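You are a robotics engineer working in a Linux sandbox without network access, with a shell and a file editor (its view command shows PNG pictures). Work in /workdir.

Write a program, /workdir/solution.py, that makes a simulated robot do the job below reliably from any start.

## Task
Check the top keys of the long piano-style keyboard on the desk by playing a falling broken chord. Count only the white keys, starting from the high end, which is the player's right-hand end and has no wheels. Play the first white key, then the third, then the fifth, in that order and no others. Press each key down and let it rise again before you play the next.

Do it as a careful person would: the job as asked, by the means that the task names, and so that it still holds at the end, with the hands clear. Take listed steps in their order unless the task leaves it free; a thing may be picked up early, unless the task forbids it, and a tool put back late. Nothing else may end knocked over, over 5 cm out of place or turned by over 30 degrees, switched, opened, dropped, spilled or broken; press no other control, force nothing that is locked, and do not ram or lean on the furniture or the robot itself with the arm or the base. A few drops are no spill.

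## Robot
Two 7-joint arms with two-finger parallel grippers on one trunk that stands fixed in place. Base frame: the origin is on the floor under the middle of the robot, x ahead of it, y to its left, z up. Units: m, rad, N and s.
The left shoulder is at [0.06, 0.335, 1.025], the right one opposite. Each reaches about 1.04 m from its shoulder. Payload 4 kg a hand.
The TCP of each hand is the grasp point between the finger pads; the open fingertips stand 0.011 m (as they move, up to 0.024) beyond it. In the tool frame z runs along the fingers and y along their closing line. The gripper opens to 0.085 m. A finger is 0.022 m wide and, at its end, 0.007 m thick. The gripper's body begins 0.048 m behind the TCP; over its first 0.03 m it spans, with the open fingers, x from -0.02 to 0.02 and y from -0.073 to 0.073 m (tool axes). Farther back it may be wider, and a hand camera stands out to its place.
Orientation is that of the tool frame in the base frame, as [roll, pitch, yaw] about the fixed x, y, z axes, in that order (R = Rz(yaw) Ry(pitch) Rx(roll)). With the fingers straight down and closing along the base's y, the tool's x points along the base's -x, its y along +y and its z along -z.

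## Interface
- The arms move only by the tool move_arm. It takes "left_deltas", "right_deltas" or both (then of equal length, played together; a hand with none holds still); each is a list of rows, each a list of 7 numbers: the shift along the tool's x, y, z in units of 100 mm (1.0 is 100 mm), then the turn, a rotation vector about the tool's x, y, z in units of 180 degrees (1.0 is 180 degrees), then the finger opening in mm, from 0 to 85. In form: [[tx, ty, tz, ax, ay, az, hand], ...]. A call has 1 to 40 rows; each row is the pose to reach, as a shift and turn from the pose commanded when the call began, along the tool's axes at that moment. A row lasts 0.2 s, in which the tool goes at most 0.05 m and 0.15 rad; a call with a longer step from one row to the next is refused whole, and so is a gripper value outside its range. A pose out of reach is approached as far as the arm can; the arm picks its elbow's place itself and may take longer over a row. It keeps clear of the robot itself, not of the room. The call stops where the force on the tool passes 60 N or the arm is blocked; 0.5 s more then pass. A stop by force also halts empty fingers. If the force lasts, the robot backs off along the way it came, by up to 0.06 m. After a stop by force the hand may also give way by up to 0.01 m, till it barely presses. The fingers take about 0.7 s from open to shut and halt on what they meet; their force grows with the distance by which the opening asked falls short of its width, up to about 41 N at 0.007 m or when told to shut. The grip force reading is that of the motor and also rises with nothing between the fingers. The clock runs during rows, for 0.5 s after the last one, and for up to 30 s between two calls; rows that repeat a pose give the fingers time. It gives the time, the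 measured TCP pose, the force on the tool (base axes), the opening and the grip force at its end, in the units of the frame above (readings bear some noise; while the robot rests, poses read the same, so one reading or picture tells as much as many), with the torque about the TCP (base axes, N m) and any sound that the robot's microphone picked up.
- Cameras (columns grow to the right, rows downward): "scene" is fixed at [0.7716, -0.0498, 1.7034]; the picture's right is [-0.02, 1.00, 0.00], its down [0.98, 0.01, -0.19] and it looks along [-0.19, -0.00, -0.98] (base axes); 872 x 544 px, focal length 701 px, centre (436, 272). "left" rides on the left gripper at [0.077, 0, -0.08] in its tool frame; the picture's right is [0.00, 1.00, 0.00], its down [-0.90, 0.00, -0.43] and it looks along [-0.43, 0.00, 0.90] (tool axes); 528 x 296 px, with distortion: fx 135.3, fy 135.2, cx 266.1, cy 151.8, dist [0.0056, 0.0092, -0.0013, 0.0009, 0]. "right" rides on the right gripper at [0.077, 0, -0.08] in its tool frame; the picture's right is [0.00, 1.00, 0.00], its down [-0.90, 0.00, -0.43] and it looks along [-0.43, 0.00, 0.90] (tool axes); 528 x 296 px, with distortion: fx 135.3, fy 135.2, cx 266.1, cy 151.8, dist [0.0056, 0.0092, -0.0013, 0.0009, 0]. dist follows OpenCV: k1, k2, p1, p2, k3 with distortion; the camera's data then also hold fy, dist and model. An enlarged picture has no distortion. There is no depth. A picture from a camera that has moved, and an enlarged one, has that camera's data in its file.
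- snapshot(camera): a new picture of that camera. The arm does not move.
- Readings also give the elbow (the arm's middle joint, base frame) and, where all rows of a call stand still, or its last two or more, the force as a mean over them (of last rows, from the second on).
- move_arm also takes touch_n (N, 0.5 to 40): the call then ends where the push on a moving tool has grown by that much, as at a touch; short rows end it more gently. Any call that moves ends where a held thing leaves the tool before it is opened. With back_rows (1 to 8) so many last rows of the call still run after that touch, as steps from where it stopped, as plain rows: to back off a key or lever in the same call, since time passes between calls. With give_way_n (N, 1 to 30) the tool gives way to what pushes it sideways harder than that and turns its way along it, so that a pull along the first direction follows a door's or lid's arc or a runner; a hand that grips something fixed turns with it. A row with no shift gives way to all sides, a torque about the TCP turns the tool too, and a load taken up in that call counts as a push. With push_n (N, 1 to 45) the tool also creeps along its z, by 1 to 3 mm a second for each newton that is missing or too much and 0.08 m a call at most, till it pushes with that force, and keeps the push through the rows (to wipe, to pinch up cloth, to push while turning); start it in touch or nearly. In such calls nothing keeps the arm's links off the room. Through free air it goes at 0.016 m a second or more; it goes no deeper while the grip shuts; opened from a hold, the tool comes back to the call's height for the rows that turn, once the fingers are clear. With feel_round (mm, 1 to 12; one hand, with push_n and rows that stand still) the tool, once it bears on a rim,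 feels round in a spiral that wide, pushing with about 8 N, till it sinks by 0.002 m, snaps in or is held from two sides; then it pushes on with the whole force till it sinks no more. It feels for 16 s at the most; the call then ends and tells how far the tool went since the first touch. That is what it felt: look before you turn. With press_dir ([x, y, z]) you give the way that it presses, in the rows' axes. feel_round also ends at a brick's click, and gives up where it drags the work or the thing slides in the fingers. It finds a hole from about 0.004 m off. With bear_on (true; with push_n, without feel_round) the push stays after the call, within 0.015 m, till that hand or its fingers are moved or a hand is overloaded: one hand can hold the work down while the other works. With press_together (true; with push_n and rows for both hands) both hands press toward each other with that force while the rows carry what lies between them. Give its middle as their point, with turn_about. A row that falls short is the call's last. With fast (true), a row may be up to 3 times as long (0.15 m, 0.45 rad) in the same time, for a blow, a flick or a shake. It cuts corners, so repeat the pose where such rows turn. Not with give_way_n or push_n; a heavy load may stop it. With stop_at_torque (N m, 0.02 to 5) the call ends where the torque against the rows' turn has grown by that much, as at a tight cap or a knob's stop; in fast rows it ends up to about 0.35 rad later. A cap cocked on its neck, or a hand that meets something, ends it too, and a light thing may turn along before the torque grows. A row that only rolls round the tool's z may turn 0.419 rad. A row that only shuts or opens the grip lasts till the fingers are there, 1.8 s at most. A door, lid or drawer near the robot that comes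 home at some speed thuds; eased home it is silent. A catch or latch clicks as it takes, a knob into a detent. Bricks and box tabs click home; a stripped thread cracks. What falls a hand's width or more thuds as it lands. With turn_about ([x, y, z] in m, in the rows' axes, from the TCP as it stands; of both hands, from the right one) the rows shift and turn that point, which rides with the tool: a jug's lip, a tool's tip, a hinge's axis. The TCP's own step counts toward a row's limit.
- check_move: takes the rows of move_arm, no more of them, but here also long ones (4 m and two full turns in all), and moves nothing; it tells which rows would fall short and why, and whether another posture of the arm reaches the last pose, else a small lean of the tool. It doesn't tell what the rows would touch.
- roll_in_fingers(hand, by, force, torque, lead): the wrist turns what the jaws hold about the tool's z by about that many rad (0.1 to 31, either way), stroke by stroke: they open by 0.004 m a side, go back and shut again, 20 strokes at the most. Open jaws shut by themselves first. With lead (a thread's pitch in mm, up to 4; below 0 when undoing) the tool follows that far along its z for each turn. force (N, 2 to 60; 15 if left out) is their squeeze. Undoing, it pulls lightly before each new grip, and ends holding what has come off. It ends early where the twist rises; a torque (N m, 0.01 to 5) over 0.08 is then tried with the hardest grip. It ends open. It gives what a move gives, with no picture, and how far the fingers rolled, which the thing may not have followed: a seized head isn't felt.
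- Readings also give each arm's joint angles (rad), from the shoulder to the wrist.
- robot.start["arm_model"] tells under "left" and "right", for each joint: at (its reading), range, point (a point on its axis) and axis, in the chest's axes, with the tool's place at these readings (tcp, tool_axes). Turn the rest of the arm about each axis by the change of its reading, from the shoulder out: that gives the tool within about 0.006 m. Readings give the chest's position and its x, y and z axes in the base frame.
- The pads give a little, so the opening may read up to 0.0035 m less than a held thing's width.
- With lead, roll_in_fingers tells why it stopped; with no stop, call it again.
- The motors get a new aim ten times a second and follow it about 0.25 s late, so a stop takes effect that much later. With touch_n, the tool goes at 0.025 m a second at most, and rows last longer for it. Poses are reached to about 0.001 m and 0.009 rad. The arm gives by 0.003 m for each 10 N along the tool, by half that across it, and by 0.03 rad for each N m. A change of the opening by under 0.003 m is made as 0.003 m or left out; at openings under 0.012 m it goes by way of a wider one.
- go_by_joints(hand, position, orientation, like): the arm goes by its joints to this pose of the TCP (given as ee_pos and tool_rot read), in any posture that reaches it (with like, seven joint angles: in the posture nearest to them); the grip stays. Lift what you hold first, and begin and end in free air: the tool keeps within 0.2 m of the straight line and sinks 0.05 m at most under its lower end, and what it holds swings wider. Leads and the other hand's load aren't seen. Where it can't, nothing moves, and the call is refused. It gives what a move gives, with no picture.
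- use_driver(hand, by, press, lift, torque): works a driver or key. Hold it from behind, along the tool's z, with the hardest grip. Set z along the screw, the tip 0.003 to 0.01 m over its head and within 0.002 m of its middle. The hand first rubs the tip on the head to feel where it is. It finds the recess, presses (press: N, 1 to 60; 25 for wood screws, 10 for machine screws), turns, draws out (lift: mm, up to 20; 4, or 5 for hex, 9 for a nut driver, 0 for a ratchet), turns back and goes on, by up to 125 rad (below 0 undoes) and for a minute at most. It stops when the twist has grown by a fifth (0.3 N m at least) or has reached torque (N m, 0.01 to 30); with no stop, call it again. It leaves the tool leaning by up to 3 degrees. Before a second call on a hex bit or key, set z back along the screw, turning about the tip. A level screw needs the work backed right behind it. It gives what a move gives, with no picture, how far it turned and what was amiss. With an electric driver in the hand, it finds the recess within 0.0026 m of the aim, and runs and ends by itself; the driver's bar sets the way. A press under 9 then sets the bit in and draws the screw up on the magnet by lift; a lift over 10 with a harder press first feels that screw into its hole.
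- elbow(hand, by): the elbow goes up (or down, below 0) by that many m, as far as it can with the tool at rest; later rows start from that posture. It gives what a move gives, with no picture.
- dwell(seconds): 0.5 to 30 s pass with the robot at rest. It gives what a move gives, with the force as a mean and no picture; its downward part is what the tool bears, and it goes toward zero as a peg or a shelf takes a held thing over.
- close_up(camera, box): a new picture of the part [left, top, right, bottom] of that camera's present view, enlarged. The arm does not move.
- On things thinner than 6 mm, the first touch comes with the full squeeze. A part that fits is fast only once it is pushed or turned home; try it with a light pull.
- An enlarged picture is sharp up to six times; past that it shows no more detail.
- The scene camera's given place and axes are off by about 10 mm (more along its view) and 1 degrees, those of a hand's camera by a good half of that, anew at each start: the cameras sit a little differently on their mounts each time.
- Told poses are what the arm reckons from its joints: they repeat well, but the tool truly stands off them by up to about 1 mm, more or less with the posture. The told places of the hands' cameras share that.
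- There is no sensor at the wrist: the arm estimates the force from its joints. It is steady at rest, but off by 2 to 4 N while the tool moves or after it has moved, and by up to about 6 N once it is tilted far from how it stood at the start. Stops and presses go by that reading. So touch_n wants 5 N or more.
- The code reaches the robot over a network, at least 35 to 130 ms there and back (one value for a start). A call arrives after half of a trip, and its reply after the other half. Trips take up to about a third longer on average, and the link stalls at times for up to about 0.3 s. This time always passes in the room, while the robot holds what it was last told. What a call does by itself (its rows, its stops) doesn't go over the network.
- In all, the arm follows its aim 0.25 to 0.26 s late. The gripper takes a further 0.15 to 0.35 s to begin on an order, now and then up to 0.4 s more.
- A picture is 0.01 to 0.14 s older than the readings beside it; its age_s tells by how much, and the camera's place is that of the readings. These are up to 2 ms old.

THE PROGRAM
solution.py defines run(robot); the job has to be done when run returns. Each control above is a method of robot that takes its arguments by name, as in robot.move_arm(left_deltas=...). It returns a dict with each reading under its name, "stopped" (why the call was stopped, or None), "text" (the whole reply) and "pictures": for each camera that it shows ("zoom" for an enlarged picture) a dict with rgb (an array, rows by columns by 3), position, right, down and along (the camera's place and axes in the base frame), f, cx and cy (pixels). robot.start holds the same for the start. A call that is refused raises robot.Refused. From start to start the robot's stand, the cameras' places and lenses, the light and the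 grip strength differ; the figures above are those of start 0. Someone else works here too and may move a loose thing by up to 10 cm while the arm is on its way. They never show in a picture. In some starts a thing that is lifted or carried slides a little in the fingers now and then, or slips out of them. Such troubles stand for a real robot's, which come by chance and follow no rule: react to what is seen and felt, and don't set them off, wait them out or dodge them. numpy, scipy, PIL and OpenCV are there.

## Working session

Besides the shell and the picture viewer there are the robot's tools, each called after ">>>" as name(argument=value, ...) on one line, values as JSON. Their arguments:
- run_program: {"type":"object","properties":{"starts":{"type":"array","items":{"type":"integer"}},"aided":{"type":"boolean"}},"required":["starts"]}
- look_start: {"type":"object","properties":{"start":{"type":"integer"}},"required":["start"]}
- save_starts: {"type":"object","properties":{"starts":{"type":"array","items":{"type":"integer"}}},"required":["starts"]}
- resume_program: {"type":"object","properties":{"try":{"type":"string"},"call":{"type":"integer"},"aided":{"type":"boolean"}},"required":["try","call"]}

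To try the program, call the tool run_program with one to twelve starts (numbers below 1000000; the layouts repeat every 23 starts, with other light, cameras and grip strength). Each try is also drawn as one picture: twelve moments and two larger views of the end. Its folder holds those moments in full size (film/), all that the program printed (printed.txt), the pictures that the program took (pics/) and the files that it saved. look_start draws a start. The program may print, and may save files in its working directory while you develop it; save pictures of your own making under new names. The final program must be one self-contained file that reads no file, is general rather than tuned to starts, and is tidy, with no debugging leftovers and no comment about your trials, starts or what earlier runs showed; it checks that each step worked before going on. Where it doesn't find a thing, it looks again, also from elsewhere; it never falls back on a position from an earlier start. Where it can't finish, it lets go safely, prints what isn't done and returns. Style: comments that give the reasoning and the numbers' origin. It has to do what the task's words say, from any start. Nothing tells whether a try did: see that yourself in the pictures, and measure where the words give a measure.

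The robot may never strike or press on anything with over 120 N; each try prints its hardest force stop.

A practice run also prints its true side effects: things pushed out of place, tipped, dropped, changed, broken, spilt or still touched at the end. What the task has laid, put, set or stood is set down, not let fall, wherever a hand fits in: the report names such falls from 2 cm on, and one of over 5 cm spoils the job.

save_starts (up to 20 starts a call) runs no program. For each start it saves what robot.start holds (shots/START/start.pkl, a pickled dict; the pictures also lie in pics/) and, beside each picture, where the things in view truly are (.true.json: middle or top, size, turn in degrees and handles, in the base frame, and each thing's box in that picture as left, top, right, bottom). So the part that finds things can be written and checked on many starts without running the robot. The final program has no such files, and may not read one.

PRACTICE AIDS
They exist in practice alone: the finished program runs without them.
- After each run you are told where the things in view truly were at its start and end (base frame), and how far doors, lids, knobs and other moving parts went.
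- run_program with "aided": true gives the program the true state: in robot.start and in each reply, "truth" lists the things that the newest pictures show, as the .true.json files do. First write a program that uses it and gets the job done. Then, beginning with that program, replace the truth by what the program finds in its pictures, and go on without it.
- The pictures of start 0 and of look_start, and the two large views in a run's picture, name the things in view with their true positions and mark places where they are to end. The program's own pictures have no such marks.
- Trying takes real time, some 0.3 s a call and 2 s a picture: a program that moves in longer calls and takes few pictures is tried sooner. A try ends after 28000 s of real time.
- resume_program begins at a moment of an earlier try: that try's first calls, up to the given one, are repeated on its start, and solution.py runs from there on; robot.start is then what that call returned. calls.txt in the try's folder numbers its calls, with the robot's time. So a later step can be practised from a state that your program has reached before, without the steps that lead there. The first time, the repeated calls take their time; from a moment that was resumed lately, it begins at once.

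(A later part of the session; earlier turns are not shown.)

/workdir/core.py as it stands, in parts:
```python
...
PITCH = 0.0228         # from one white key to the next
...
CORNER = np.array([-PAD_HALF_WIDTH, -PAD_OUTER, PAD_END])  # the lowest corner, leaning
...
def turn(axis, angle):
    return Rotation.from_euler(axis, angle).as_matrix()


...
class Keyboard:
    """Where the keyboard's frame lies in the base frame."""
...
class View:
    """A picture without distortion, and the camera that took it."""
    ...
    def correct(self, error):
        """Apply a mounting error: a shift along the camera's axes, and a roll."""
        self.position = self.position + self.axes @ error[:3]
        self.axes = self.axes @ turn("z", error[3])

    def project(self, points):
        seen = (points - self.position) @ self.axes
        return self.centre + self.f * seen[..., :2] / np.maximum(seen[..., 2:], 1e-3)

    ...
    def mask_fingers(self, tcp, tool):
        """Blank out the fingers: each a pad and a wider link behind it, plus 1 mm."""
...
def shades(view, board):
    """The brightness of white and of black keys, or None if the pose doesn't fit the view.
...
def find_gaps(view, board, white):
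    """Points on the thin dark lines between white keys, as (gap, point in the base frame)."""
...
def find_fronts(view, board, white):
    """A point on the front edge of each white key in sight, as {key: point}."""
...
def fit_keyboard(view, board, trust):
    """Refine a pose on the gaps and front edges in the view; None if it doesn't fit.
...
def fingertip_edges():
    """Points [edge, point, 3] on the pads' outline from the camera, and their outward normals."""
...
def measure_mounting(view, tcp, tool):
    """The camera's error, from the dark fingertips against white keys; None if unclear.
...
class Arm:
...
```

```bash
cd /workdir && cat debug_tail.py && cat window_tail.py && ls runs && cat runs/012_start3/printed.txt
```

```text
# ---- debug wrapper
import pickle
_run = run
LOG = []
def _wrap(name, after):
    fn = globals()[name]
    def w(*a, **k):
        out = fn(*a, **k)
        after(out, a, k, w)
        return out
    globals()[name] = w
TRUE = {}
def _err(b):
    if b is None: return None
    p = b.to_base([0.023, PITCH / 2, 0])
    return (np.round((p - TRUE['C6']) * 1000, 1).tolist() if TRUE else np.round(p, 4).tolist()), round(float(np.degrees(b.yaw)), 2)
_wrap('search_keyboard', lambda o, a, k, w: print(' search', round(w.score, 2), _err(o)))
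_wrap('fit_keyboard', lambda o, a, k, w: print(' fit', _err(o), getattr(w, 'last', None), shades.last))
_wrap('measure_mounting', lambda o, a, k, w: print(' mount', a[0].f, w.last))
_wrap('has_risen', lambda o, a, k, w: print(' risen', o, a[2], {k: float(v) for k, v in w.last.items()}))
def _pr(o, a, k, w):
    arm, b, key, tool = a
    print(' PRESS', arm.side, key, 'clicks', o, 'corner-aim', np.round((arm.corner() - b.aim(key, 0)) * 1000, 1), 'tilt', round(float(np.degrees(np.arcsin(tool[0, 2]))), 1), 'q', arm.joints.round(2))
_wrap('press', _pr)
class Spy:
    def __init__(s, r): s.r = r; s.start = r.start; s.Refused = r.Refused
    def __getattr__(s, n):
        def f(**k):
            o = getattr(s.r, n)(**k)
            LOG.append((n, k, o))
            if 'touch_n' in k:
                side = 'left' if 'left_deltas' in k else 'right'
                print('   stroke', o['t'], o[side + '_ee_pos'], o[side + '_ft_force'], o.get('heard'), (o['stopped'] or '')[:18], {t['name'][:-10]: t['now'] for t in o.get('truth', []) if 'piano' in t['name'] and t['now'] != 0})
            elif o.get('heard') or o.get('stopped') or 'out of reach' in o['text']: print('   !!', n, o.get('heard'), o['stopped'], [l for l in o['text'].split('\n') if 'reach' in l])
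            return o
        return f
def run(robot):
    for t in robot.start.get('truth', []):
        if 'piano' in t['name']: TRUE[t['name'][:2]] = np.array(t['handles'][0])
    try: _run(Spy(robot))
    finally: pickle.dump((robot.start, LOG), open('log.pkl', 'wb'))

def play(arm, board, tilt, played):
    global AIM_ACROSS
    base = AIM_ACROSS
    for key in (1, 3, 5):
        AIM_ACROSS = base
        board, view = hover(arm, board, key, tilt)
        tool = attitude(board.yaw, tilt, LEAN)
        for off in (-0.006, -0.005, -0.004, 0.0, 0.001, 0.002, 0.003):
            AIM_ACROSS = off
            for _ in range(2): arm.move(board.aim(key, 0.008), tool, CORNER, step=0.006)
            print('OFF', key, off, end='')
            press(arm, board, key, tool)
            arm.move(board.aim(key, HOVER), tool, CORNER, step=0.008)
003_start20
004_start20
005_start1
006_start1
007_start1
008_start1
009_start1
010_start0
011_start0
012_start3
012_start4
 search 0.93 ([-20.3, -3.6, -11.1], 0.0)
 search 0.92 ([2.0, 7.0, -1.8], 0.0)
 fit ([0.5, 7.1, 0.8], -0.15) (77, 8, np.float64(0.01), array([-1.6,  0.1,  2.6, -0.3])) (142, 34, array([1., 1., 1., 1.]))
 mount 297.0 (array([ 6. ,  0.7, -1.3, -1.3]), array([0.56, 0.8 , 0.6 , 0.56, 0.64, 0.55], dtype=float32))
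 fit ([2.8, 0.6, 1.4], -0.16) (58, 4, np.float64(0.01), array([ 3.2, -0.5, -0.6, -0. ])) (127, 18, array([1., 1., 1., 1.]))
 fit ([2.8, 1.8, 1.5], -0.07) (10, 0, np.float64(0.02), array([-0. ,  1.2,  0. ,  0.2])) (134, 26, array([1., 1., 1., 1.]))
OFF 1 -0.006   stroke 31.5 [0.8406, -0.1898, 0.8202] [-1.1, -0.7, 1.8] click  {'C6': 3.2}
 PRESS right 1 clicks 1 corner-aim [  1.1   0.  -10.7] tilt 34.0 q [ 0.12  1.21 -0.68  0.95  1.45  1.04 -0.96]
OFF 1 -0.005   stroke 38.2 [0.84, -0.1888, 0.8204] [0.4, -0.7, 1.0] click  {'C6': 3.2}
 PRESS right 1 clicks 1 corner-aim [  0.2  -0.3 -10.8] tilt 34.0 q [ 0.12  1.21 -0.68  0.95  1.46  1.04 -0.95]
OFF 1 -0.004   stroke 45.4 [0.8402, -0.1878, 0.8199] [-1.0, 0.8, 2.5] click  {'C6': 3.2}
 PRESS right 1 clicks 1 corner-aim [  0.6  -0.3 -11.4] tilt 34.0 q [ 0.13  1.22 -0.69  0.94  1.47  1.06 -0.95]
OFF 1 0.0   stroke 52.1 [0.8401, -0.1829, 0.8203] [-0.8, -1.0, 3.8] click  {'C6': 3.2, 'B5': 1.1}
 PRESS right 1 clicks 1 corner-aim [  0.3   0.7 -10.8] tilt 34.0 q [ 0.13  1.22 -0.7   0.94  1.47  1.06 -0.95]
OFF 1 0.001   stroke 59.5 [0.8399, -0.1822, 0.8204] [-0.1, 0.3, 4.3] click  {'C6': 3.2, 'B5': 1.3}
 PRESS right 1 clicks 1 corner-aim [  0.1   0.5 -10.6] tilt 34.0 q [ 0.13  1.21 -0.68  0.95  1.46  1.04 -0.96]
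OFF 1 0.002   stroke 66.3 [0.8398, -0.1811, 0.8197] [-1.9, -0.6, 3.3] click  {'C6': 3.2, 'B5': 1.6}
 PRESS right 1 clicks 1 corner-aim [ -0.1   0.6 -11.3] tilt 34.0 q [ 0.13  1.22 -0.69  0.94  1.46  1.05 -0.96]
OFF 1 0.003   stroke 73.1 [0.8401, -0.1802, 0.8203] [-1.8, -0.2, 4.2] click  {'C6': 3.2, 'B5': 1.7}
 PRESS right 1 clicks 1 corner-aim [  0.4   0.3 -10.9] tilt 34.0 q [ 0.14  1.22 -0.69  0.93  1.47  1.06 -0.95]
 fit ([2.8, 1.9, 1.3], -0.18) (20, 2, np.float64(0.02), array([-0.1,  0.1, -0.1, -0.2])) (133, 25, array([1., 1., 1., 1.]))
OFF 3 -0.006   stroke 81.9 [0.8401, -0.1436, 0.8205] [-2.2, 0.9, 2.4] click stopped in row 14  {'A5': 3.2}
 PRESS right 3 clicks 1 corner-aim [  0.3   0.3 -10.5] tilt 33.9 q [ 0.21  1.25 -0.69  0.84  1.44  1.1  -0.93]
OFF 3 -0.005   stroke 88.6 [0.8398, -0.1427, 0.8203] [-0.7, 0.5, 2.6] click  {'A5': 3.2}
 PRESS right 3 clicks 1 corner-aim [  0.1   0.2 -10.7] tilt 33.9 q [ 0.22  1.25 -0.67  0.84  1.43  1.09 -0.93]
OFF 3 -0.004   stroke 95.7 [0.8397, -0.1415, 0.8204] [0.2, 0.5, 2.2] click stopped in row 14  {'A5': 3.2}
 PRESS right 3 clicks 1 corner-aim [ -0.2   0.4 -10.6] tilt 33.9 q [ 0.22  1.25 -0.68  0.83  1.43  1.1  -0.92]
OFF 3 0.0   stroke 102.7 [0.8399, -0.1379, 0.8203] [0.2, 1.1, 3.1] click  {'A5': 3.2, 'G5': 0.9}
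 PRESS right 3 clicks 1 corner-aim [  0.    0.1 -10.6] tilt 33.9 q [ 0.23  1.25 -0.66  0.82  1.41  1.1  -0.92]
OFF 3 0.001   stroke 109.5 [0.8402, -0.1368, 0.8203] [-1.7, -0.5, 2.4] click  {'A5': 3.2, 'G5': 1.3}
 PRESS right 3 clicks 1 corner-aim [  0.3   0.2 -10.6] tilt 33.9 q [ 0.23  1.25 -0.66  0.82  1.41  1.1  -0.92]
OFF 3 0.002   stroke 114.5 [0.8396, -0.1362, 0.8334] [-0.6, 0.0, -0.2] None stopped in row 5 ( {}
   stroke 117.9 [0.8396, -0.1356, 0.8203] [-1.9, -0.8, 1.9] click stopped in row 12  {'A5': 3.2, 'G5': 1.5}
 PRESS right 3 clicks 1 corner-aim [ -0.2   0.3 -10.7] tilt 33.9 q [ 0.24  1.25 -0.66  0.81  1.4   1.1  -0.92]
OFF 3 0.003   stroke 124.6 [0.8404, -0.1346, 0.8204] [-0.8, -1.0, 3.5] click  {'A5': 3.2, 'G5': 1.7}
 PRESS right 3 clicks 1 corner-aim [  0.5   0.3 -10.5] tilt 33.9 q [ 0.25  1.25 -0.64  0.81  1.39  1.09 -0.92]
 fit ([2.6, 1.7, 1.3], -0.16) (40, 4, np.float64(0.03), array([-0.2, -0.1, -0. ,  0. ])) (148, 25, array([1., 1., 1., 1.]))
OFF 5 -0.006   stroke 133.3 [0.8399, -0.0979, 0.8197] [-1.6, 0.1, 2.3] click  {'F5': 3.2}
 PRESS right 5 clicks 1 corner-aim [  0.2   0.5 -11.3] tilt 33.9 q [ 0.32  1.29 -0.64  0.7   1.38  1.13 -0.89]
OFF 5 -0.005   stroke 138.8 [0.8399, -0.0974, 0.83] [-0.9, 0.0, 0.9] None stopped in row 8 ( {'F5': 0.1}
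   stroke 141.3 [0.8398, -0.0968, 0.8198] [0.4, 0.1, 2.5] click  {'F5': 3.2}
 PRESS right 5 clicks 1 corner-aim [  0.1   0.8 -11. ] tilt 33.9 q [ 0.32  1.3  -0.66  0.69  1.38  1.15 -0.88]
OFF 5 -0.004   stroke 148.0 [0.8401, -0.0968, 0.8202] [0.3, -1.5, 3.4] click  {'F5': 3.2}
 PRESS right 5 clicks 1 corner-aim [  0.5  -0.3 -10.6] tilt 33.9 q [ 0.33  1.3  -0.64  0.68  1.36  1.14 -0.88]
OFF 5 0.0   stroke 155.2 [0.8401, -0.0927, 0.8202] [-0.6, -0.1, 3.3] click  {'F5': 3.2, 'E5': 0.7}
 PRESS right 5 clicks 1 corner-aim [  0.1  -0.3 -10.8] tilt 33.9 q [ 0.33  1.31 -0.65  0.66  1.37  1.15 -0.86]
OFF 5 0.001   stroke 160.8 [0.8399, -0.0917, 0.8319] [-0.7, -0.9, -0.3] None stopped in row 7 ( {}
   stroke 163.6 [0.8398, -0.0902, 0.8191] [-1.0, -0.5, 2.7] click  {'F5': 3.2, 'E5': 1.4}
 PRESS right 5 clicks 1 corner-aim [  0.    1.3 -11.8] tilt 33.9 q [ 0.34  1.3  -0.63  0.68  1.36  1.14 -0.88]
OFF 5 0.002   stroke 170.4 [0.8399, -0.0903, 0.8203] [-0.7, -0.2, 2.5] click  {'F5': 3.2, 'E5': 1.5}
 PRESS right 5 clicks 1 corner-aim [  0.4   0.1 -10.6] tilt 33.9 q [ 0.35  1.3  -0.61  0.66  1.34  1.14 -0.87]
OFF 5 0.003   stroke 177.7 [0.8394, -0.089, 0.8206] [-1.1, -0.1, 2.4] click stopped in row 15  {'F5': 3.2, 'E5': 1.7}
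 PRESS right 5 clicks 1 corner-aim [ -0.5   0.2 -10.6] tilt 33.9 q [ 0.35  1.3  -0.62  0.66  1.35  1.15 -0.86]
Done: played white keys [] from the high end, each rose again.
```

```bash
cd /workdir && cut -c1-170 runs/012_start4/printed.txt | grep -v PRESS; cut -c1-200 runs/011_start0/printed.txt; ls runs/012_start3 runs/012_start3/pics; cat zs.py
```

```text
 search 0.91 ([4.3, 7.8, -35.4], 0.0)
 search 0.91 ([4.8, 5.3, -2.7], 0.0)
 fit ([4.3, 4.9, -2.3], -0.24) (77, 8, np.float64(0.01), array([-0.5, -0.3,  0.4, -0.4])) (162, 40, array([1., 1., 1., 1.]))
 mount 297.0 (array([ 4.7,  5.5, -2.1, -4.5]), array([0.68, 0.8 , 0.65, 0.5 , 0.6 , 0.51], dtype=float32))
 fit ([1.5, -0.0, -0.3], 0.01) (54, 4, np.float64(0.0), array([ 2.9, -0.3,  0.3,  0.4])) (139, 19, array([1., 1., 1., 1.]))
 fit ([1.5, 0.2, -0.3], 0.01) (10, 0, np.float64(0.0), array([ 0. ,  0.3, -0. ,  0. ])) (142, 24, array([1., 1., 1., 1.]))
OFF 1 -0.006   stroke 28.9 [0.8402, -0.0904, 0.8181] [1.5, 2.7, 0.5] click  {'C6': 3.2}
OFF 1 -0.005   stroke 35.5 [0.8396, -0.0894, 0.818] [0.8, 4.0, -0.4] click  {'C6': 3.2}
OFF 1 -0.004   stroke 42.0 [0.8395, -0.0891, 0.8181] [0.7, 0.9, -1.6] click  {'C6': 3.2}
OFF 1 0.0   stroke 48.4 [0.8394, -0.0852, 0.8184] [0.7, -0.5, 0.1] click  {'C6': 3.2}
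OFF 1 0.001   stroke 55.0 [0.8399, -0.0844, 0.8185] [2.7, 2.5, 0.5] click  {'C6': 3.2, 'B5': 0.1}
OFF 1 0.002   stroke 61.4 [0.8391, -0.0833, 0.8184] [1.2, 1.1, 0.9] click  {'C6': 3.2, 'B5': 0.8}
OFF 1 0.003   stroke 67.9 [0.8393, -0.0823, 0.8182] [1.4, 1.0, 0.9] click  {'C6': 3.2, 'B5': 1.2}
 fit ([1.7, 0.2, -0.2], -0.1) (20, 2, np.float64(0.01), array([ 0.2, -0. ,  0.1, -0.2])) (144, 23, array([1., 1., 1., 1.]))
OFF 3 -0.006   stroke 75.7 [0.8397, -0.0457, 0.8182] [1.2, 1.3, -0.6] click  {'A5': 3.2}
OFF 3 -0.005   stroke 82.3 [0.8398, -0.045, 0.8184] [0.7, 1.7, 0.2] click  {'A5': 3.2}
OFF 3 -0.004   stroke 88.7 [0.8398, -0.0435, 0.8182] [0.0, 1.7, 0.5] click  {'A5': 3.2}
OFF 3 0.0   stroke 95.2 [0.8393, -0.0398, 0.8181] [0.6, 2.2, 0.6] click  {'A5': 3.2}
OFF 3 0.001   stroke 101.8 [0.8395, -0.0388, 0.8179] [1.8, -0.7, -0.1] click  {'A5': 3.2, 'G5': 0.4}
OFF 3 0.002   stroke 108.2 [0.8396, -0.0374, 0.8181] [2.8, 0.2, 1.2] click  {'A5': 3.2, 'G5': 0.9}
OFF 3 0.003   stroke 114.5 [0.8402, -0.0364, 0.8182] [1.4, 1.3, -0.3] click  {'A5': 3.2, 'G5': 1.3}
 fit ([1.3, 0.1, -0.3], -0.05) (39, 4, np.float64(0.01), array([-0.4, -0.1, -0.1,  0.1])) (140, 20, array([1., 1., 1., 1.]))
OFF 5 -0.006   stroke 125.7 [0.8388, -0.0001, 0.8183] [2.6, 1.9, -1.4] click, click stopped in row 14  {'F5': 3.2}
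OFF 5 -0.005   stroke 132.4 [0.84, 0.0012, 0.8181] [3.8, 1.8, -0.9] click  {'F5': 3.2}
OFF 5 -0.004   stroke 138.9 [0.8403, 0.0018, 0.8178] [1.4, 2.2, -0.1] click  {'F5': 3.2}
OFF 5 0.0   stroke 145.5 [0.8392, 0.0054, 0.8183] [0.7, 1.4, -0.4] click stopped in row 14  {'F5': 3.2}
OFF 5 0.001   stroke 152.1 [0.8394, 0.0068, 0.8184] [1.0, -0.4, 0.1] click  {'F5': 3.2}
OFF 5 0.002   stroke 158.6 [0.8396, 0.0079, 0.8185] [-0.1, 0.1, 0.3] click  {'F5': 3.2, 'E5': 0.8}
OFF 5 0.003   stroke 166.0 [0.84, 0.0089, 0.8182] [1.7, 0.9, 0.8] click  {'F5': 3.2, 'E5': 1.2}
Done: played white keys [] from the high end, each rose again.
 search 0.93 ([2.5, -0.0, -11.2], 0.0)
 search 0.93 ([3.9, 2.7, -16.0], 0.0)
 fit ([3.1, 3.4, -13.0], -0.11) (77, 8, np.float64(0.23), array([-0.8,  0.8,  3. , -0.2])) (178, 47, array([1., 1., 1., 1.]))
 mount 297.0 (array([  3.9,   3.5, -13. ,  -0.1]), array([0.63, 0.61, 0.36, 0.47, 0.63, 0.55], dtype=float32))
 fit ([0.6, -0.1, 0.0], -0.24) (50, 4, np.float64(0.04), array([ 2.8,  0.5,  0.7, -0.2])) (137, 19, array([1., 1., 1., 1.]))
 fit ([0.6, 0.4, 0.0], -0.24) (10, 0, np.float64(0.0), array([ 0. ,  0.5, -0. , -0. ])) (168, 31, array([1., 1., 1., 1.]))
   stroke 30.2 [0.8376, -0.1868, 0.8189] [1.7, -1.0, 1.9] click  {'C6': 3.2}
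 PRESS right 1 clicks 1 corner-aim [  0.2   0.2 -10.8] tilt 33.9 q [ 0.14  1.2  -0.65  0.96  1.43  1.03 -0.96]
 fit ([1.0, 0.5, -0.1], -0.36) (20, 2, np.float64(0.0), array([ 0.3,  0.2, -0.1, -0.2])) (163, 30, array([1., 1., 1., 1.]))
 risen True 1 {1: 0.0, 2: -0.0}
   stroke 37.7 [0.8384, -0.1409, 0.8187] [1.2, -2.1, 3.3] click  {'A5': 3.2}
 PRESS right 3 clicks 1 corner-aim [  0.3   0.4 -10.8] tilt 33.9 q [ 0.23  1.25 -0.65  0.84  1.41  1.09 -0.93]
 fit ([0.8, 0.5, 0.1], -0.3) (41, 4, np.float64(0.01), array([-0.1, -0. ,  0.2,  0.1])) (190, 33, array([1., 1., 1., 1.]))
 risen True 3 {1: 0.0, 2: -0.0, 3: 0.0, 4: 0.0}
   stroke 45.3 [0.8388, -0.0952, 0.8191] [-0.8, -1.1, 2.2] click  {'F5': 3.2}
 PRESS right 5 clicks 1 corner-aim [  1.    0.4 -10.6] tilt 33.9 q [ 0.33  1.31 -0.66  0.67  1.39  1.16 -0.88]
 fit ([0.7, 0.7, 0.3], -0.26) (48, 5, np.float64(0.01), array([-0.1,  0.1,  0.2,  0.1])) (169, 25, array([1., 1., 1., 1.]))
 risen True 5 {1: 0.0, 2: 0.0, 3: 0.0, 4: -0.0, 5: -0.0}
Done: played white keys [1, 3, 5] from the high end, each rose again.
runs/012_start3:
calls.txt
film
film.png
log.pkl
pics
printed.txt
solution.py

runs/012_start3/pics:
000_left.json
000_left.png
000_right.json
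000_right.png
000_scene.json
000_scene.png
003_scene.json
003_scene.png
007_zoom.json
007_zoom.png
010_zoom.json
010_zoom.png
012_zoom.json
012_zoom.png
050_zoom.json
050_zoom.png
088_zoom.json
088_zoom.png
import cv2,numpy as np,glob,sys
f=sorted(glob.glob(sys.argv[1]+'/pics/*zoom.png'))
z=[cv2.resize(cv2.imread(x),(528,296)) for x in f]
while len(z)%3: z.append(z[0]*0)
cv2.imwrite('/tmp/a.png',np.vstack([np.hstack(z[i:i+3]) for i in range(0,len(z),3)]))
```

```bash
cd /workdir && cat > ba.py <<'EOF'
import pickle, sys, numpy as np
from core import *
np.set_printoptions(suppress=True, precision=2, linewidth=160)
class R: pass
for d in sys.argv[1:]:
    start, LOG = pickle.load(open(d + '/log.pkl', 'rb'))
    r = R(); r.start = start
    T = {t['name'][:2]: np.array(t['handles'][0]) for t in start['truth'] if 'piano' in t['name']}
    true = Keyboard(T['C6'] - [0.023, PITCH / 2, 0], 0.0)
    zs = [(k['camera'], o['pictures']['zoom']) for n, k, o in LOG if n == 'close_up']
    arm = Arm(r, zs[0][0])
    views, poses = [], []
    for _, p in zs:
        v = View(p)
        tool = Rotation.from_matrix(v.axes @ arm.camera_axes.T).as_matrix()
        poses.append((v.position - tool @ arm.camera_place, tool)); views.append(v)
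    err = measure_mounting(views[1], *poses[1])
    print(d, 'mount', err * 1000)
    for i in range(2, len(views)):
        e = measure_mounting(views[i], *poses[i]); print('   mount again', measure_mounting.last)
    obs = []
    for v, (tcp, tool), (_, p) in zip(views, poses, zs):
        raw = View(p)
        v.correct(err); v.mask_fingers(tcp, tool)
        b = fit_keyboard(v, true, 0.02)
        w = shades(v, b)[0]
        g, f = find_gaps(v, b, w), find_fronts(v, b, w)
        pts = np.array([p for _, p in g] + list(f.values()))
        rays = (pts - v.position) @ v.axes
        obs.append((raw, rays, np.array([x * PITCH for x, _ in g] + [0.0] * len(f)), np.array([1] * len(g) + [0] * len(f))))
        print('   free fit', (b.origin - true.origin) * 1000, np.degrees(b.yaw).round(2), len(g), len(f))
    def res(x, b):
        out = []
        for raw, rays, want, axis in obs:
            pos = raw.position + raw.axes @ x[:3]
            ax = raw.axes @ Rotation.from_rotvec(x[3:6]).as_matrix()
            rr = rays @ ax.T
            hits = pos + rr * ((b.origin[2] - pos[2]) / rr[:, 2:])
            loc = (hits - b.origin) @ b.axes
            out.append((loc[np.arange(len(axis)), axis] - want) / 0.0002)
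        return out
    s = least_squares(lambda x: np.concatenate(res(x, true)), np.r_[err[:3], 0, 0, 0], loss='soft_l1', x_scale=0.001)
    print('  6dof with truth', s.x[:3] * 1000, np.degrees(s.x[3:]), [np.median(abs(q)).round(2) * 0.2 for q in res(s.x, true)])
    s = least_squares(lambda x: np.concatenate(res(x, Keyboard(true.origin + x[6:9], x[9]))), np.r_[err[:3], 0, 0, 0, 0, 0, 0, 0], loss='soft_l1', x_scale=0.001)
    print('  6dof free', s.x[:3] * 1000, np.degrees(s.x[3:6]), s.x[6:9] * 1000, np.degrees(s.x[9]))
EOF
python3 ba.py runs/011_start0 runs/012_start3 runs/012_start4; python3 zs.py runs/012_start3
```

```text
runs/011_start0 mount [  3.93   3.53 -12.99  -0.06]
   mount again (array([  6. ,   2. , -19. , -13.6]), array([ 0.65,  0.76,  0.55, -0.  , -0.  ,  0.32], dtype=float32))
   mount again (array([  6.9,   2.7, -20.1,   3.9]), array([0.7 , 0.76, 0.52, 0.  , 0.01, 0.28], dtype=float32))
   mount again (array([  6.8,   2.6, -19.9,   1.5]), array([0.6 , 0.72, 0.49, 0.02, 0.  , 0.26], dtype=float32))
   mount again (array([  5.2,   1.4, -18.2, -27.2]), array([ 0.64,  0.7 ,  0.46, -0.02,  0.58,  0.29], dtype=float32))
   free fit [-2.35 -0.46 -0.71] -0.12 77 8
   free fit [ 0.52 -0.04  0.02] -0.24 50 4
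   free fit [-0.    0.43  0.11] -0.31 10 0
   free fit [ 0.83  0.65 -0.14] -0.37 20 2
   free fit [0.67 0.63 0.08] -0.29 41 4
   free fit [0.59 0.8  0.28] -0.28 48 5
  6dof with truth [  5.55   7.53 -12.96] [ 1.   -0.45 -0.09] [np.float64(0.15600000000000003), np.float64(0.506), np.float64(0.124), np.float64(0.024), np.float64(0.10200000000000001), np.float64(0.238)]
  6dof free [ 4.94 -9.9  -9.27] [ 0.76 -0.23 -0.09] [16.93 -0.48 -1.5 ] -0.03337515504047864
runs/012_start3 mount [ 5.97  0.73 -1.31 -1.3 ]
   mount again (array([ 9.1, -0.3, -7.6,  1.5]), array([0.68, 0.86, 0.62, 0.01, 0.01, 0.28], dtype=float32))
   mount again (array([-3. ,  5. , 19.3,  4.5]), array([0.7 , 0.81, 0.6 , 0.02, 0.07, 0.01], dtype=float32))
   mount again (array([ -4.4,   4.5,  21.4, -16.6]), array([ 0.64,  0.74,  0.56,  0.01,  0.06, -0.  ], dtype=float32))
   free fit [-0.35  1.22  2.05] -0.1 77 8
   free fit [2.88 0.6  1.44] -0.14 58 4
   free fit [0. 2. 0.] 0.0 10 0
   free fit [2.65 1.94 1.23] -0.2 20 2
   free fit [2.56 1.8  1.35] -0.15 40 4
  6dof with truth [6.63 4.33 0.43] [0.21 0.07 0.06] [np.float64(0.10600000000000001), np.float64(0.35400000000000004), np.float64(0.16200000000000003), np.float64(0.21200000000000002), np.float64(0.16200000000000003)]
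  6dof free [11.63 35.51 -2.07] [-0.14  0.12  0.14] [-32.92  -5.08  -0.5 ] -0.3473861494257062
runs/012_start4 mount [ 4.74  5.46 -2.15 -4.55]
   mount again (array([ 7.7,  4.6, -8.5, -2.9]), array([0.62, 0.83, 0.62, 0.  , 0.01, 0.33], dtype=float32))
   mount again (array([ 7.7,  4.7, -8.6, -0.9]), array([ 0.69,  0.78,  0.55, -0.02, -0.  ,  0.27], dtype=float32))
   mount again (array([ 8. ,  4.9, -8.9,  3.4]), array([ 0.61,  0.74,  0.5 , -0.01, -0.05,  0.21], dtype=float32))
   free fit [-0.84  0.31 -0.49] 0.03 77 8
   free fit [ 1.41  0.02 -0.21] -0.04 54 4
   free fit [0.   0.25 0.  ] 0.0 10 0
   free fit [ 1.66  0.2  -0.15] -0.11 20 2
   free fit [ 1.37  0.09 -0.39] -0.01 39 4
  6dof with truth [ 4.7   7.7  -2.43] [ 0.32  0.07 -0.19] [np.float64(0.072), np.float64(0.16000000000000003), np.float64(0.198), np.float64(0.068), np.float64(0.09200000000000001)]
  6dof free [ 3.91 25.92 -3.24] [ 0.08  0.17 -0.28] [-19.05   0.36  -0.79] -0.011844031378074162
```

View /tmp/a.png

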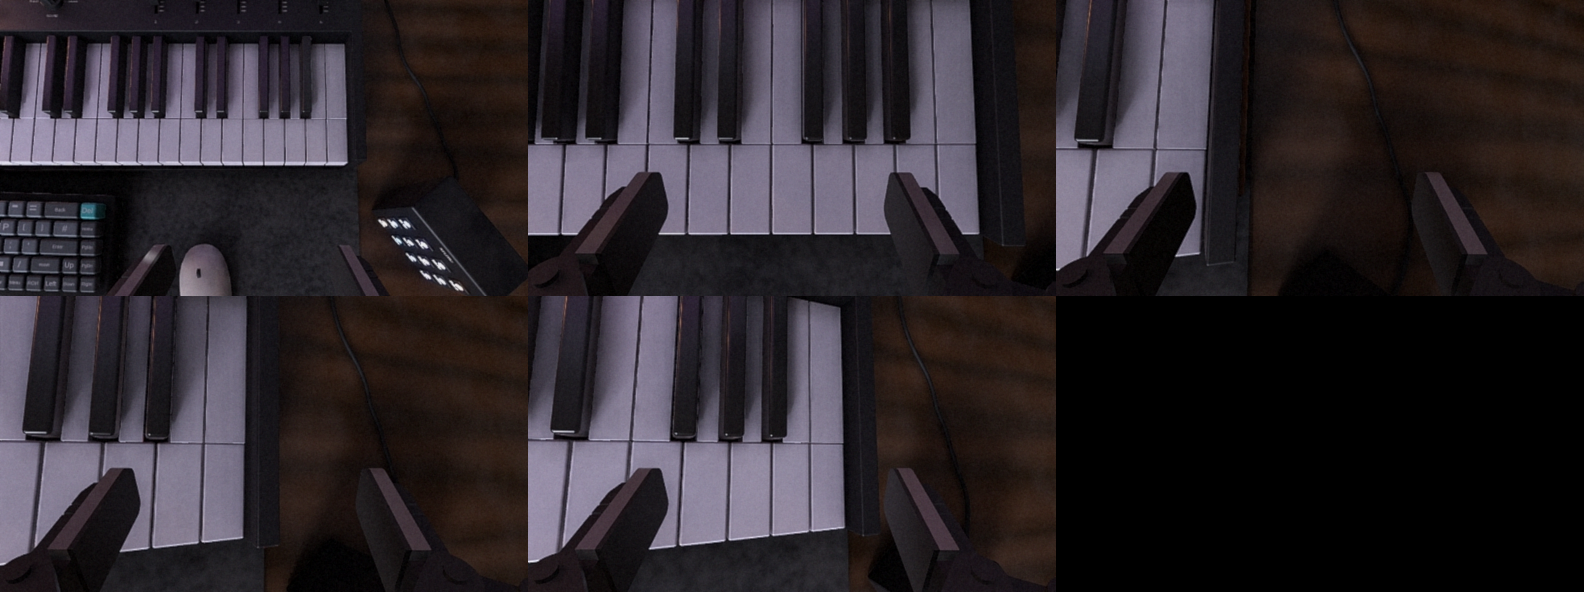

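```bash
cd /workdir && cat > ov.py <<'EOF'
import pickle, sys, numpy as np
from core import *
class R: pass
rows = []
for d in sys.argv[1:]:
    start, LOG = pickle.load(open(d + '/log.pkl', 'rb'))
    r = R(); r.start = start
    zs = [(k['camera'], o['pictures']['zoom']) for n, k, o in LOG if n == 'close_up']
    arm = Arm(r, zs[0][0])
    print([ (o[arm.side + '_opening']) for n, k, o in LOG if n == 'move_arm'][:12])
    views, poses = [], []
    for _, p in zs:
        v = View(p)
        tool = Rotation.from_matrix(v.axes @ arm.camera_axes.T).as_matrix()
        poses.append((v.position - tool @ arm.camera_place, tool)); views.append(v)
    err = measure_mounting(views[1], *poses[1])
    row = []
    for i, cx in ((1, -1), (1, 1), (3, -1)):
        v = View(zs[i][1]); v.correct(err)
        tcp, tool = poses[i]
        e, n = fingertip_edges()
        px = v.project(tcp + e @ tool.T)
        c = v.project(tcp + tool @ [0, cx * 0.046, 0.005]).round().astype(int)
        S = 5; H = 45
        im = zs[i][1]['rgb'][c[1] - H:c[1] + H, c[0] - H:c[0] + H, ::-1]
        im = cv2.resize(((im / 255.) ** 0.7 * 255).astype(np.uint8), None, fx=S, fy=S, interpolation=cv2.INTER_CUBIC)
        for q in px.reshape(-1, 2):
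            cv2.circle(im, tuple(((q - c + H + 0.5) * S).round().astype(int).tolist()), 1, (0, 255, 0), -1)
        row.append(im)
    rows.append(np.hstack(row))
cv2.imwrite('/tmp/a.png', np.vstack(rows))
EOF
python3 ov.py runs/012_start3 runs/012_start4
```

```text
[0.0852, 0.0852, 0.0852, 0.0852, 0.0852, 0.0852, 0.0852, 0.0852, 0.0852, 0.0852, 0.0852, 0.0852]
[0.0853, 0.0853, 0.0853, 0.0853, 0.0853, 0.0853, 0.0853, 0.0853, 0.0853, 0.0853, 0.0853, 0.0853]
```

View /tmp/a.png

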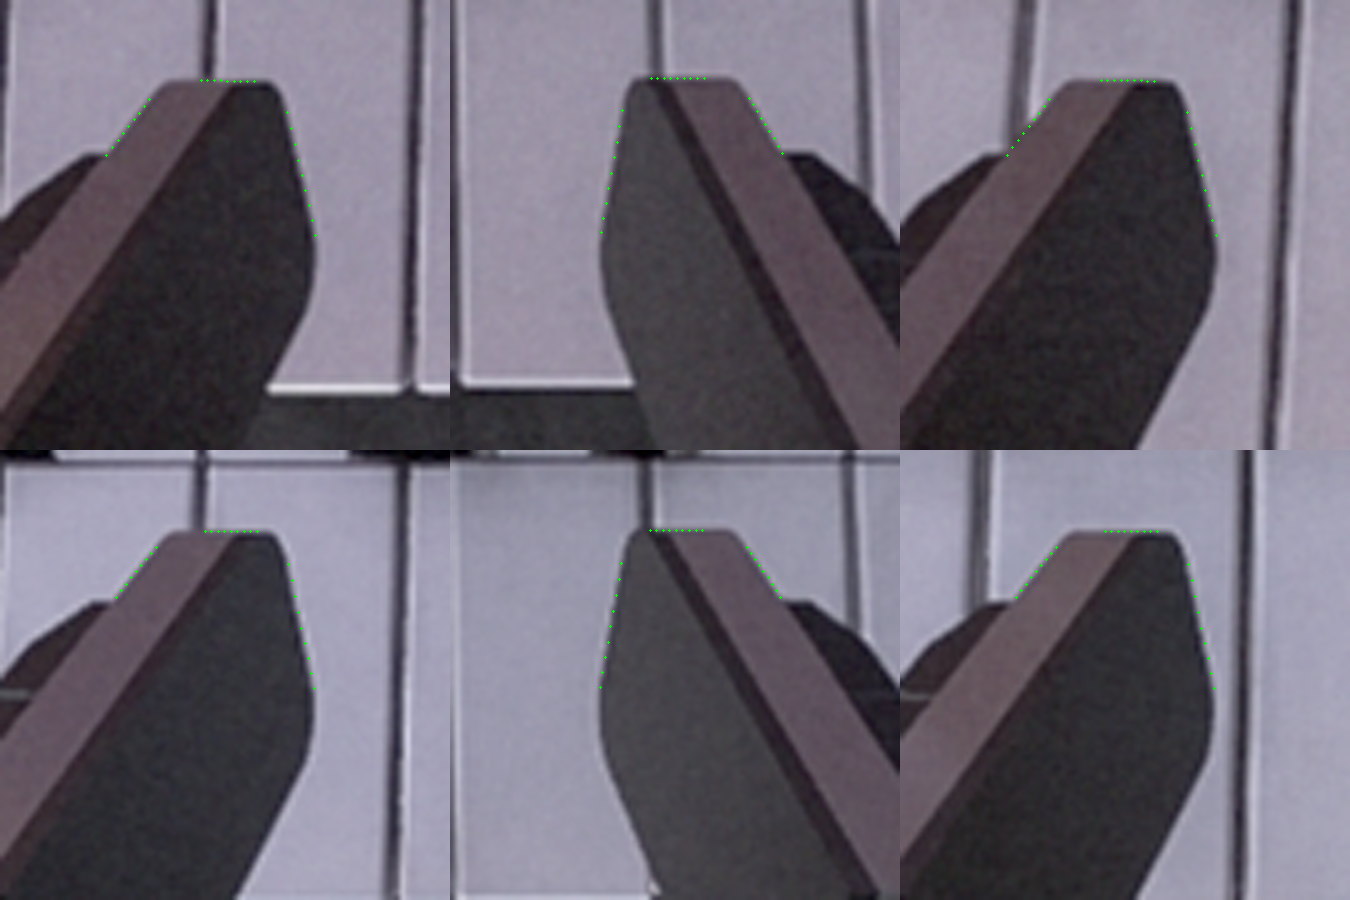

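```bash
cd /workdir && grep PRESS runs/012_start4/printed.txt | cut -c1-75; python3 - <<'EOF'
import pickle, numpy as np
for d in ['runs/012_start3','runs/012_start4','runs/011_start0']:
    start, LOG = pickle.load(open(d + '/log.pkl', 'rb'))
    print([t for t in start['truth'] if 'C6' in t['name']])
EOF
```

```text
 PRESS left 1 clicks 1 corner-aim [  0.4   0.8 -11.1] tilt 30.0 q [ 0.28  1
 PRESS left 1 clicks 1 corner-aim [  0.2   0.7 -11.2] tilt 30.0 q [ 0.28  1
 PRESS left 1 clicks 1 corner-aim [ -0.2   0.1 -11. ] tilt 30.0 q [ 0.28  1
 PRESS left 1 clicks 1 corner-aim [ -0.2  -0.2 -10.9] tilt 30.0 q [ 0.26  1
 PRESS left 1 clicks 1 corner-aim [  0.3  -0.3 -10.8] tilt 30.0 q [ 0.27  1
 PRESS left 1 clicks 1 corner-aim [ -0.5  -0.1 -10.8] tilt 30.0 q [ 0.26  1
 PRESS left 1 clicks 1 corner-aim [ -0.3  -0.1 -11. ] tilt 30.0 q [ 0.26  1
 PRESS left 3 clicks 1 corner-aim [ -0.1   0.  -11. ] tilt 30.0 q [ 0.17  1
 PRESS left 3 clicks 1 corner-aim [  0.   -0.3 -10.8] tilt 30.0 q [ 0.17  1
 PRESS left 3 clicks 1 corner-aim [ -0.1   0.2 -11. ] tilt 30.0 q [ 0.16  1
 PRESS left 3 clicks 1 corner-aim [ -0.6  -0.1 -11.1] tilt 30.0 q [ 0.16  1
 PRESS left 3 clicks 1 corner-aim [ -0.5   0.  -11.1] tilt 30.0 q [ 0.16  1
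 PRESS left 3 clicks 1 corner-aim [  0.1   0.2 -11.3] tilt 30.0 q [ 0.14  1
 PRESS left 3 clicks 1 corner-aim [  0.3   0.2 -11.1] tilt 30.0 q [ 0.15  1
 PRESS left 5 clicks 2 corner-aim [ -0.4   0.  -10.8] tilt 30.0 q [ 0.06  1
 PRESS left 5 clicks 1 corner-aim [  0.4   0.4 -10.9] tilt 30.0 q [ 0.07  1
 PRESS left 5 clicks 1 corner-aim [  0.7   0.  -11.1] tilt 30.0 q [ 0.07  1
 PRESS left 5 clicks 1 corner-aim [  0.1  -0.6 -10.9] tilt 30.0 q [ 0.06  1
 PRESS left 5 clicks 1 corner-aim [  0.2  -0.  -10.6] tilt 30.0 q [ 0.06  1
 PRESS left 5 clicks 1 corner-aim [  0.4  -0.1 -10.8] tilt 30.0 q [ 0.05  1
 PRESS left 5 clicks 1 corner-aim [  0.8  -0.1 -11. ] tilt 30.0 q [ 0.06  1
[{'name': 'C6 piano key', 'centre': [0.882, -0.145, 0.791], 'handles': [[0.835, -0.145, 0.797]], 'moves': 'turns', 'axis': [0.0, -1.0, 0.0], 'pivot': [1.0, -0.134, 0.793], 'now': -0.0, 'shut_open': [0.0, 3.0]}]
[{'name': 'C6 piano key', 'centre': [0.882, -0.045, 0.791], 'handles': [[0.835, -0.045, 0.797]], 'moves': 'turns', 'axis': [0.0, -1.0, 0.0], 'pivot': [1.0, -0.034, 0.793], 'now': -0.0, 'shut_open': [0.0, 3.0]}]
[{'name': 'C6 piano key', 'centre': [0.882, -0.145, 0.791], 'handles': [[0.835, -0.145, 0.797]], 'moves': 'turns', 'axis': [0.0, -1.0, 0.0], 'pivot': [1.0, -0.134, 0.793], 'now': -0.0, 'shut_open': [0.0, 3.0]}]
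```

```bash
cd /workdir && cat > ov2.py <<'EOF'
import pickle, sys, numpy as np
from core import *
np.set_printoptions(suppress=True, precision=2, linewidth=160)
class R: pass
rows = []
for d in sys.argv[1:]:
    start, LOG = pickle.load(open(d + '/log.pkl', 'rb'))
    r = R(); r.start = start
    T = {t['name'][:2]: np.array(t['handles'][0]) for t in start['truth'] if 'piano' in t['name']}
    true = Keyboard(T['C6'] - [0.023, PITCH / 2, 0], 0.0)
    idx = [i for i, (n, k, o) in enumerate(LOG) if n == 'close_up']
    zs = [(LOG[i][1]['camera'], LOG[i][2]['pictures']['zoom']) for i in idx]
    arm = Arm(r, zs[0][0])
    print(d, arm.camera_place * 1000)
    for i, (_, p) in zip(idx, zs):
        v = View(p)
        tool = Rotation.from_matrix(v.axes @ arm.camera_axes.T).as_matrix()
        tcp = v.position - tool @ arm.camera_place
        prev = LOG[i - 1][2]
        ptool = turn('xyz', prev[arm.side + '_tool_rot'])
        print(' tcp cam - reading', (tcp - prev[arm.side + '_ee_pos']) * 1000, np.degrees(Rotation.from_matrix(ptool.T @ tool).as_rotvec()), 'corner', (tcp + tool @ CORNER - true.origin) * 1000, p.get('age_s'), Rotation.from_matrix(tool).as_euler('yxz', degrees=True))
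EOF
python3 ov2.py runs/012_start3 runs/012_start4 runs/011_start0
```

```text
runs/012_start3 [ 76.67   0.33 -78.23]
 tcp cam - reading [-0.53  0.81  0.7 ] [0.04 0.   0.03] corner [-89.28 147.05 103.99] 0.05 [-149.97   -0.13  179.93]
 tcp cam - reading [-0.84  1.07 -0.89] [-0.   -0.    0.01] corner [ 25.39 158.86  44.11] 0.042 [-149.98    0.08  179.83]
 tcp cam - reading [-0.51  1.58 -0.7 ] [ 0.14 -0.    0.03] corner [25.6  10.83 22.42] 0.054 [-145.91   22.05  179.64]
 tcp cam - reading [-0.92  1.66 -0.53] [ 0.05 -0.02  0.02] corner [24.26 58.46 19.06] 0.027 [-146.03   21.95  179.93]
 tcp cam - reading [-0.85  1.53 -0.21] [0.07 0.05 0.  ] corner [ 23.67 103.41  20.88] 0.035 [-146.07   21.82  179.85]
runs/012_start4 [ 76.8   -0.54 -79.7 ]
 tcp cam - reading [-0.4  -1.19  0.39] [ 0.07 -0.17  0.02] corner [-65.72 160.24  77.32] 0.031 [-150.66    0.11 -179.51]
 tcp cam - reading [-0.43 -0.73  0.32] [ 0.07 -0.19  0.03] corner [ 28.53 157.74  43.2 ] 0.028 [-149.88   -0.26  179.94]
 tcp cam - reading [-0.03 -0.62  0.5 ] [ 0.04 -0.14 -0.04] corner [24.2   9.95 19.99] 0.022 [-150.01   21.85  179.65]
 tcp cam - reading [-0.11 -0.91  0.16] [ 0.08 -0.17 -0.03] corner [23.72 54.22 18.94] 0.022 [-150.08   22.45  179.59]
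 tcp cam - reading [-0.35 -0.66  0.37] [ 0.09 -0.13 -0.01] corner [ 23.98 100.2   19.18] 0.037 [-150.58   22.02  179.99]
runs/011_start0 [ 77.    -0.17 -78.8 ]
 tcp cam - reading [-0.78 -0.05  0.22] [-0.04 -0.04  0.03] corner [-66.77 150.57 102.15] 0.03 [-146.     -0.01  179.68]
 tcp cam - reading [-0.87 -0.57 -0.11] [-0.07 -0.02  0.1 ] corner [ 24.36 156.5   30.66] 0.021 [-146.21    0.08 -179.83]
 tcp cam - reading [-0.95 -0.33 -1.04] [-0.09 -0.11 -0.  ] corner [22.86  9.26 20.61] 0.024 [-145.68   21.98  179.59]
 tcp cam - reading [-0.96  0.79 -0.47] [ 0.1  -0.01 -0.04] corner [21.38 55.73 17.8 ] 0.034 [-146.17   22.43  179.78]
 tcp cam - reading [-0.97  0.34 -0.33] [-0.03 -0.02 -0.03] corner [ 22.15 101.87  19.19] 0.021 [-146.14   22.08  179.96]
 tcp cam - reading [-0.84  0.53 -0.49] [-0.05 -0.01 -0.  ] corner [ 22.43 125.02  19.19] 0.027 [-146.15   21.98  179.88]
```

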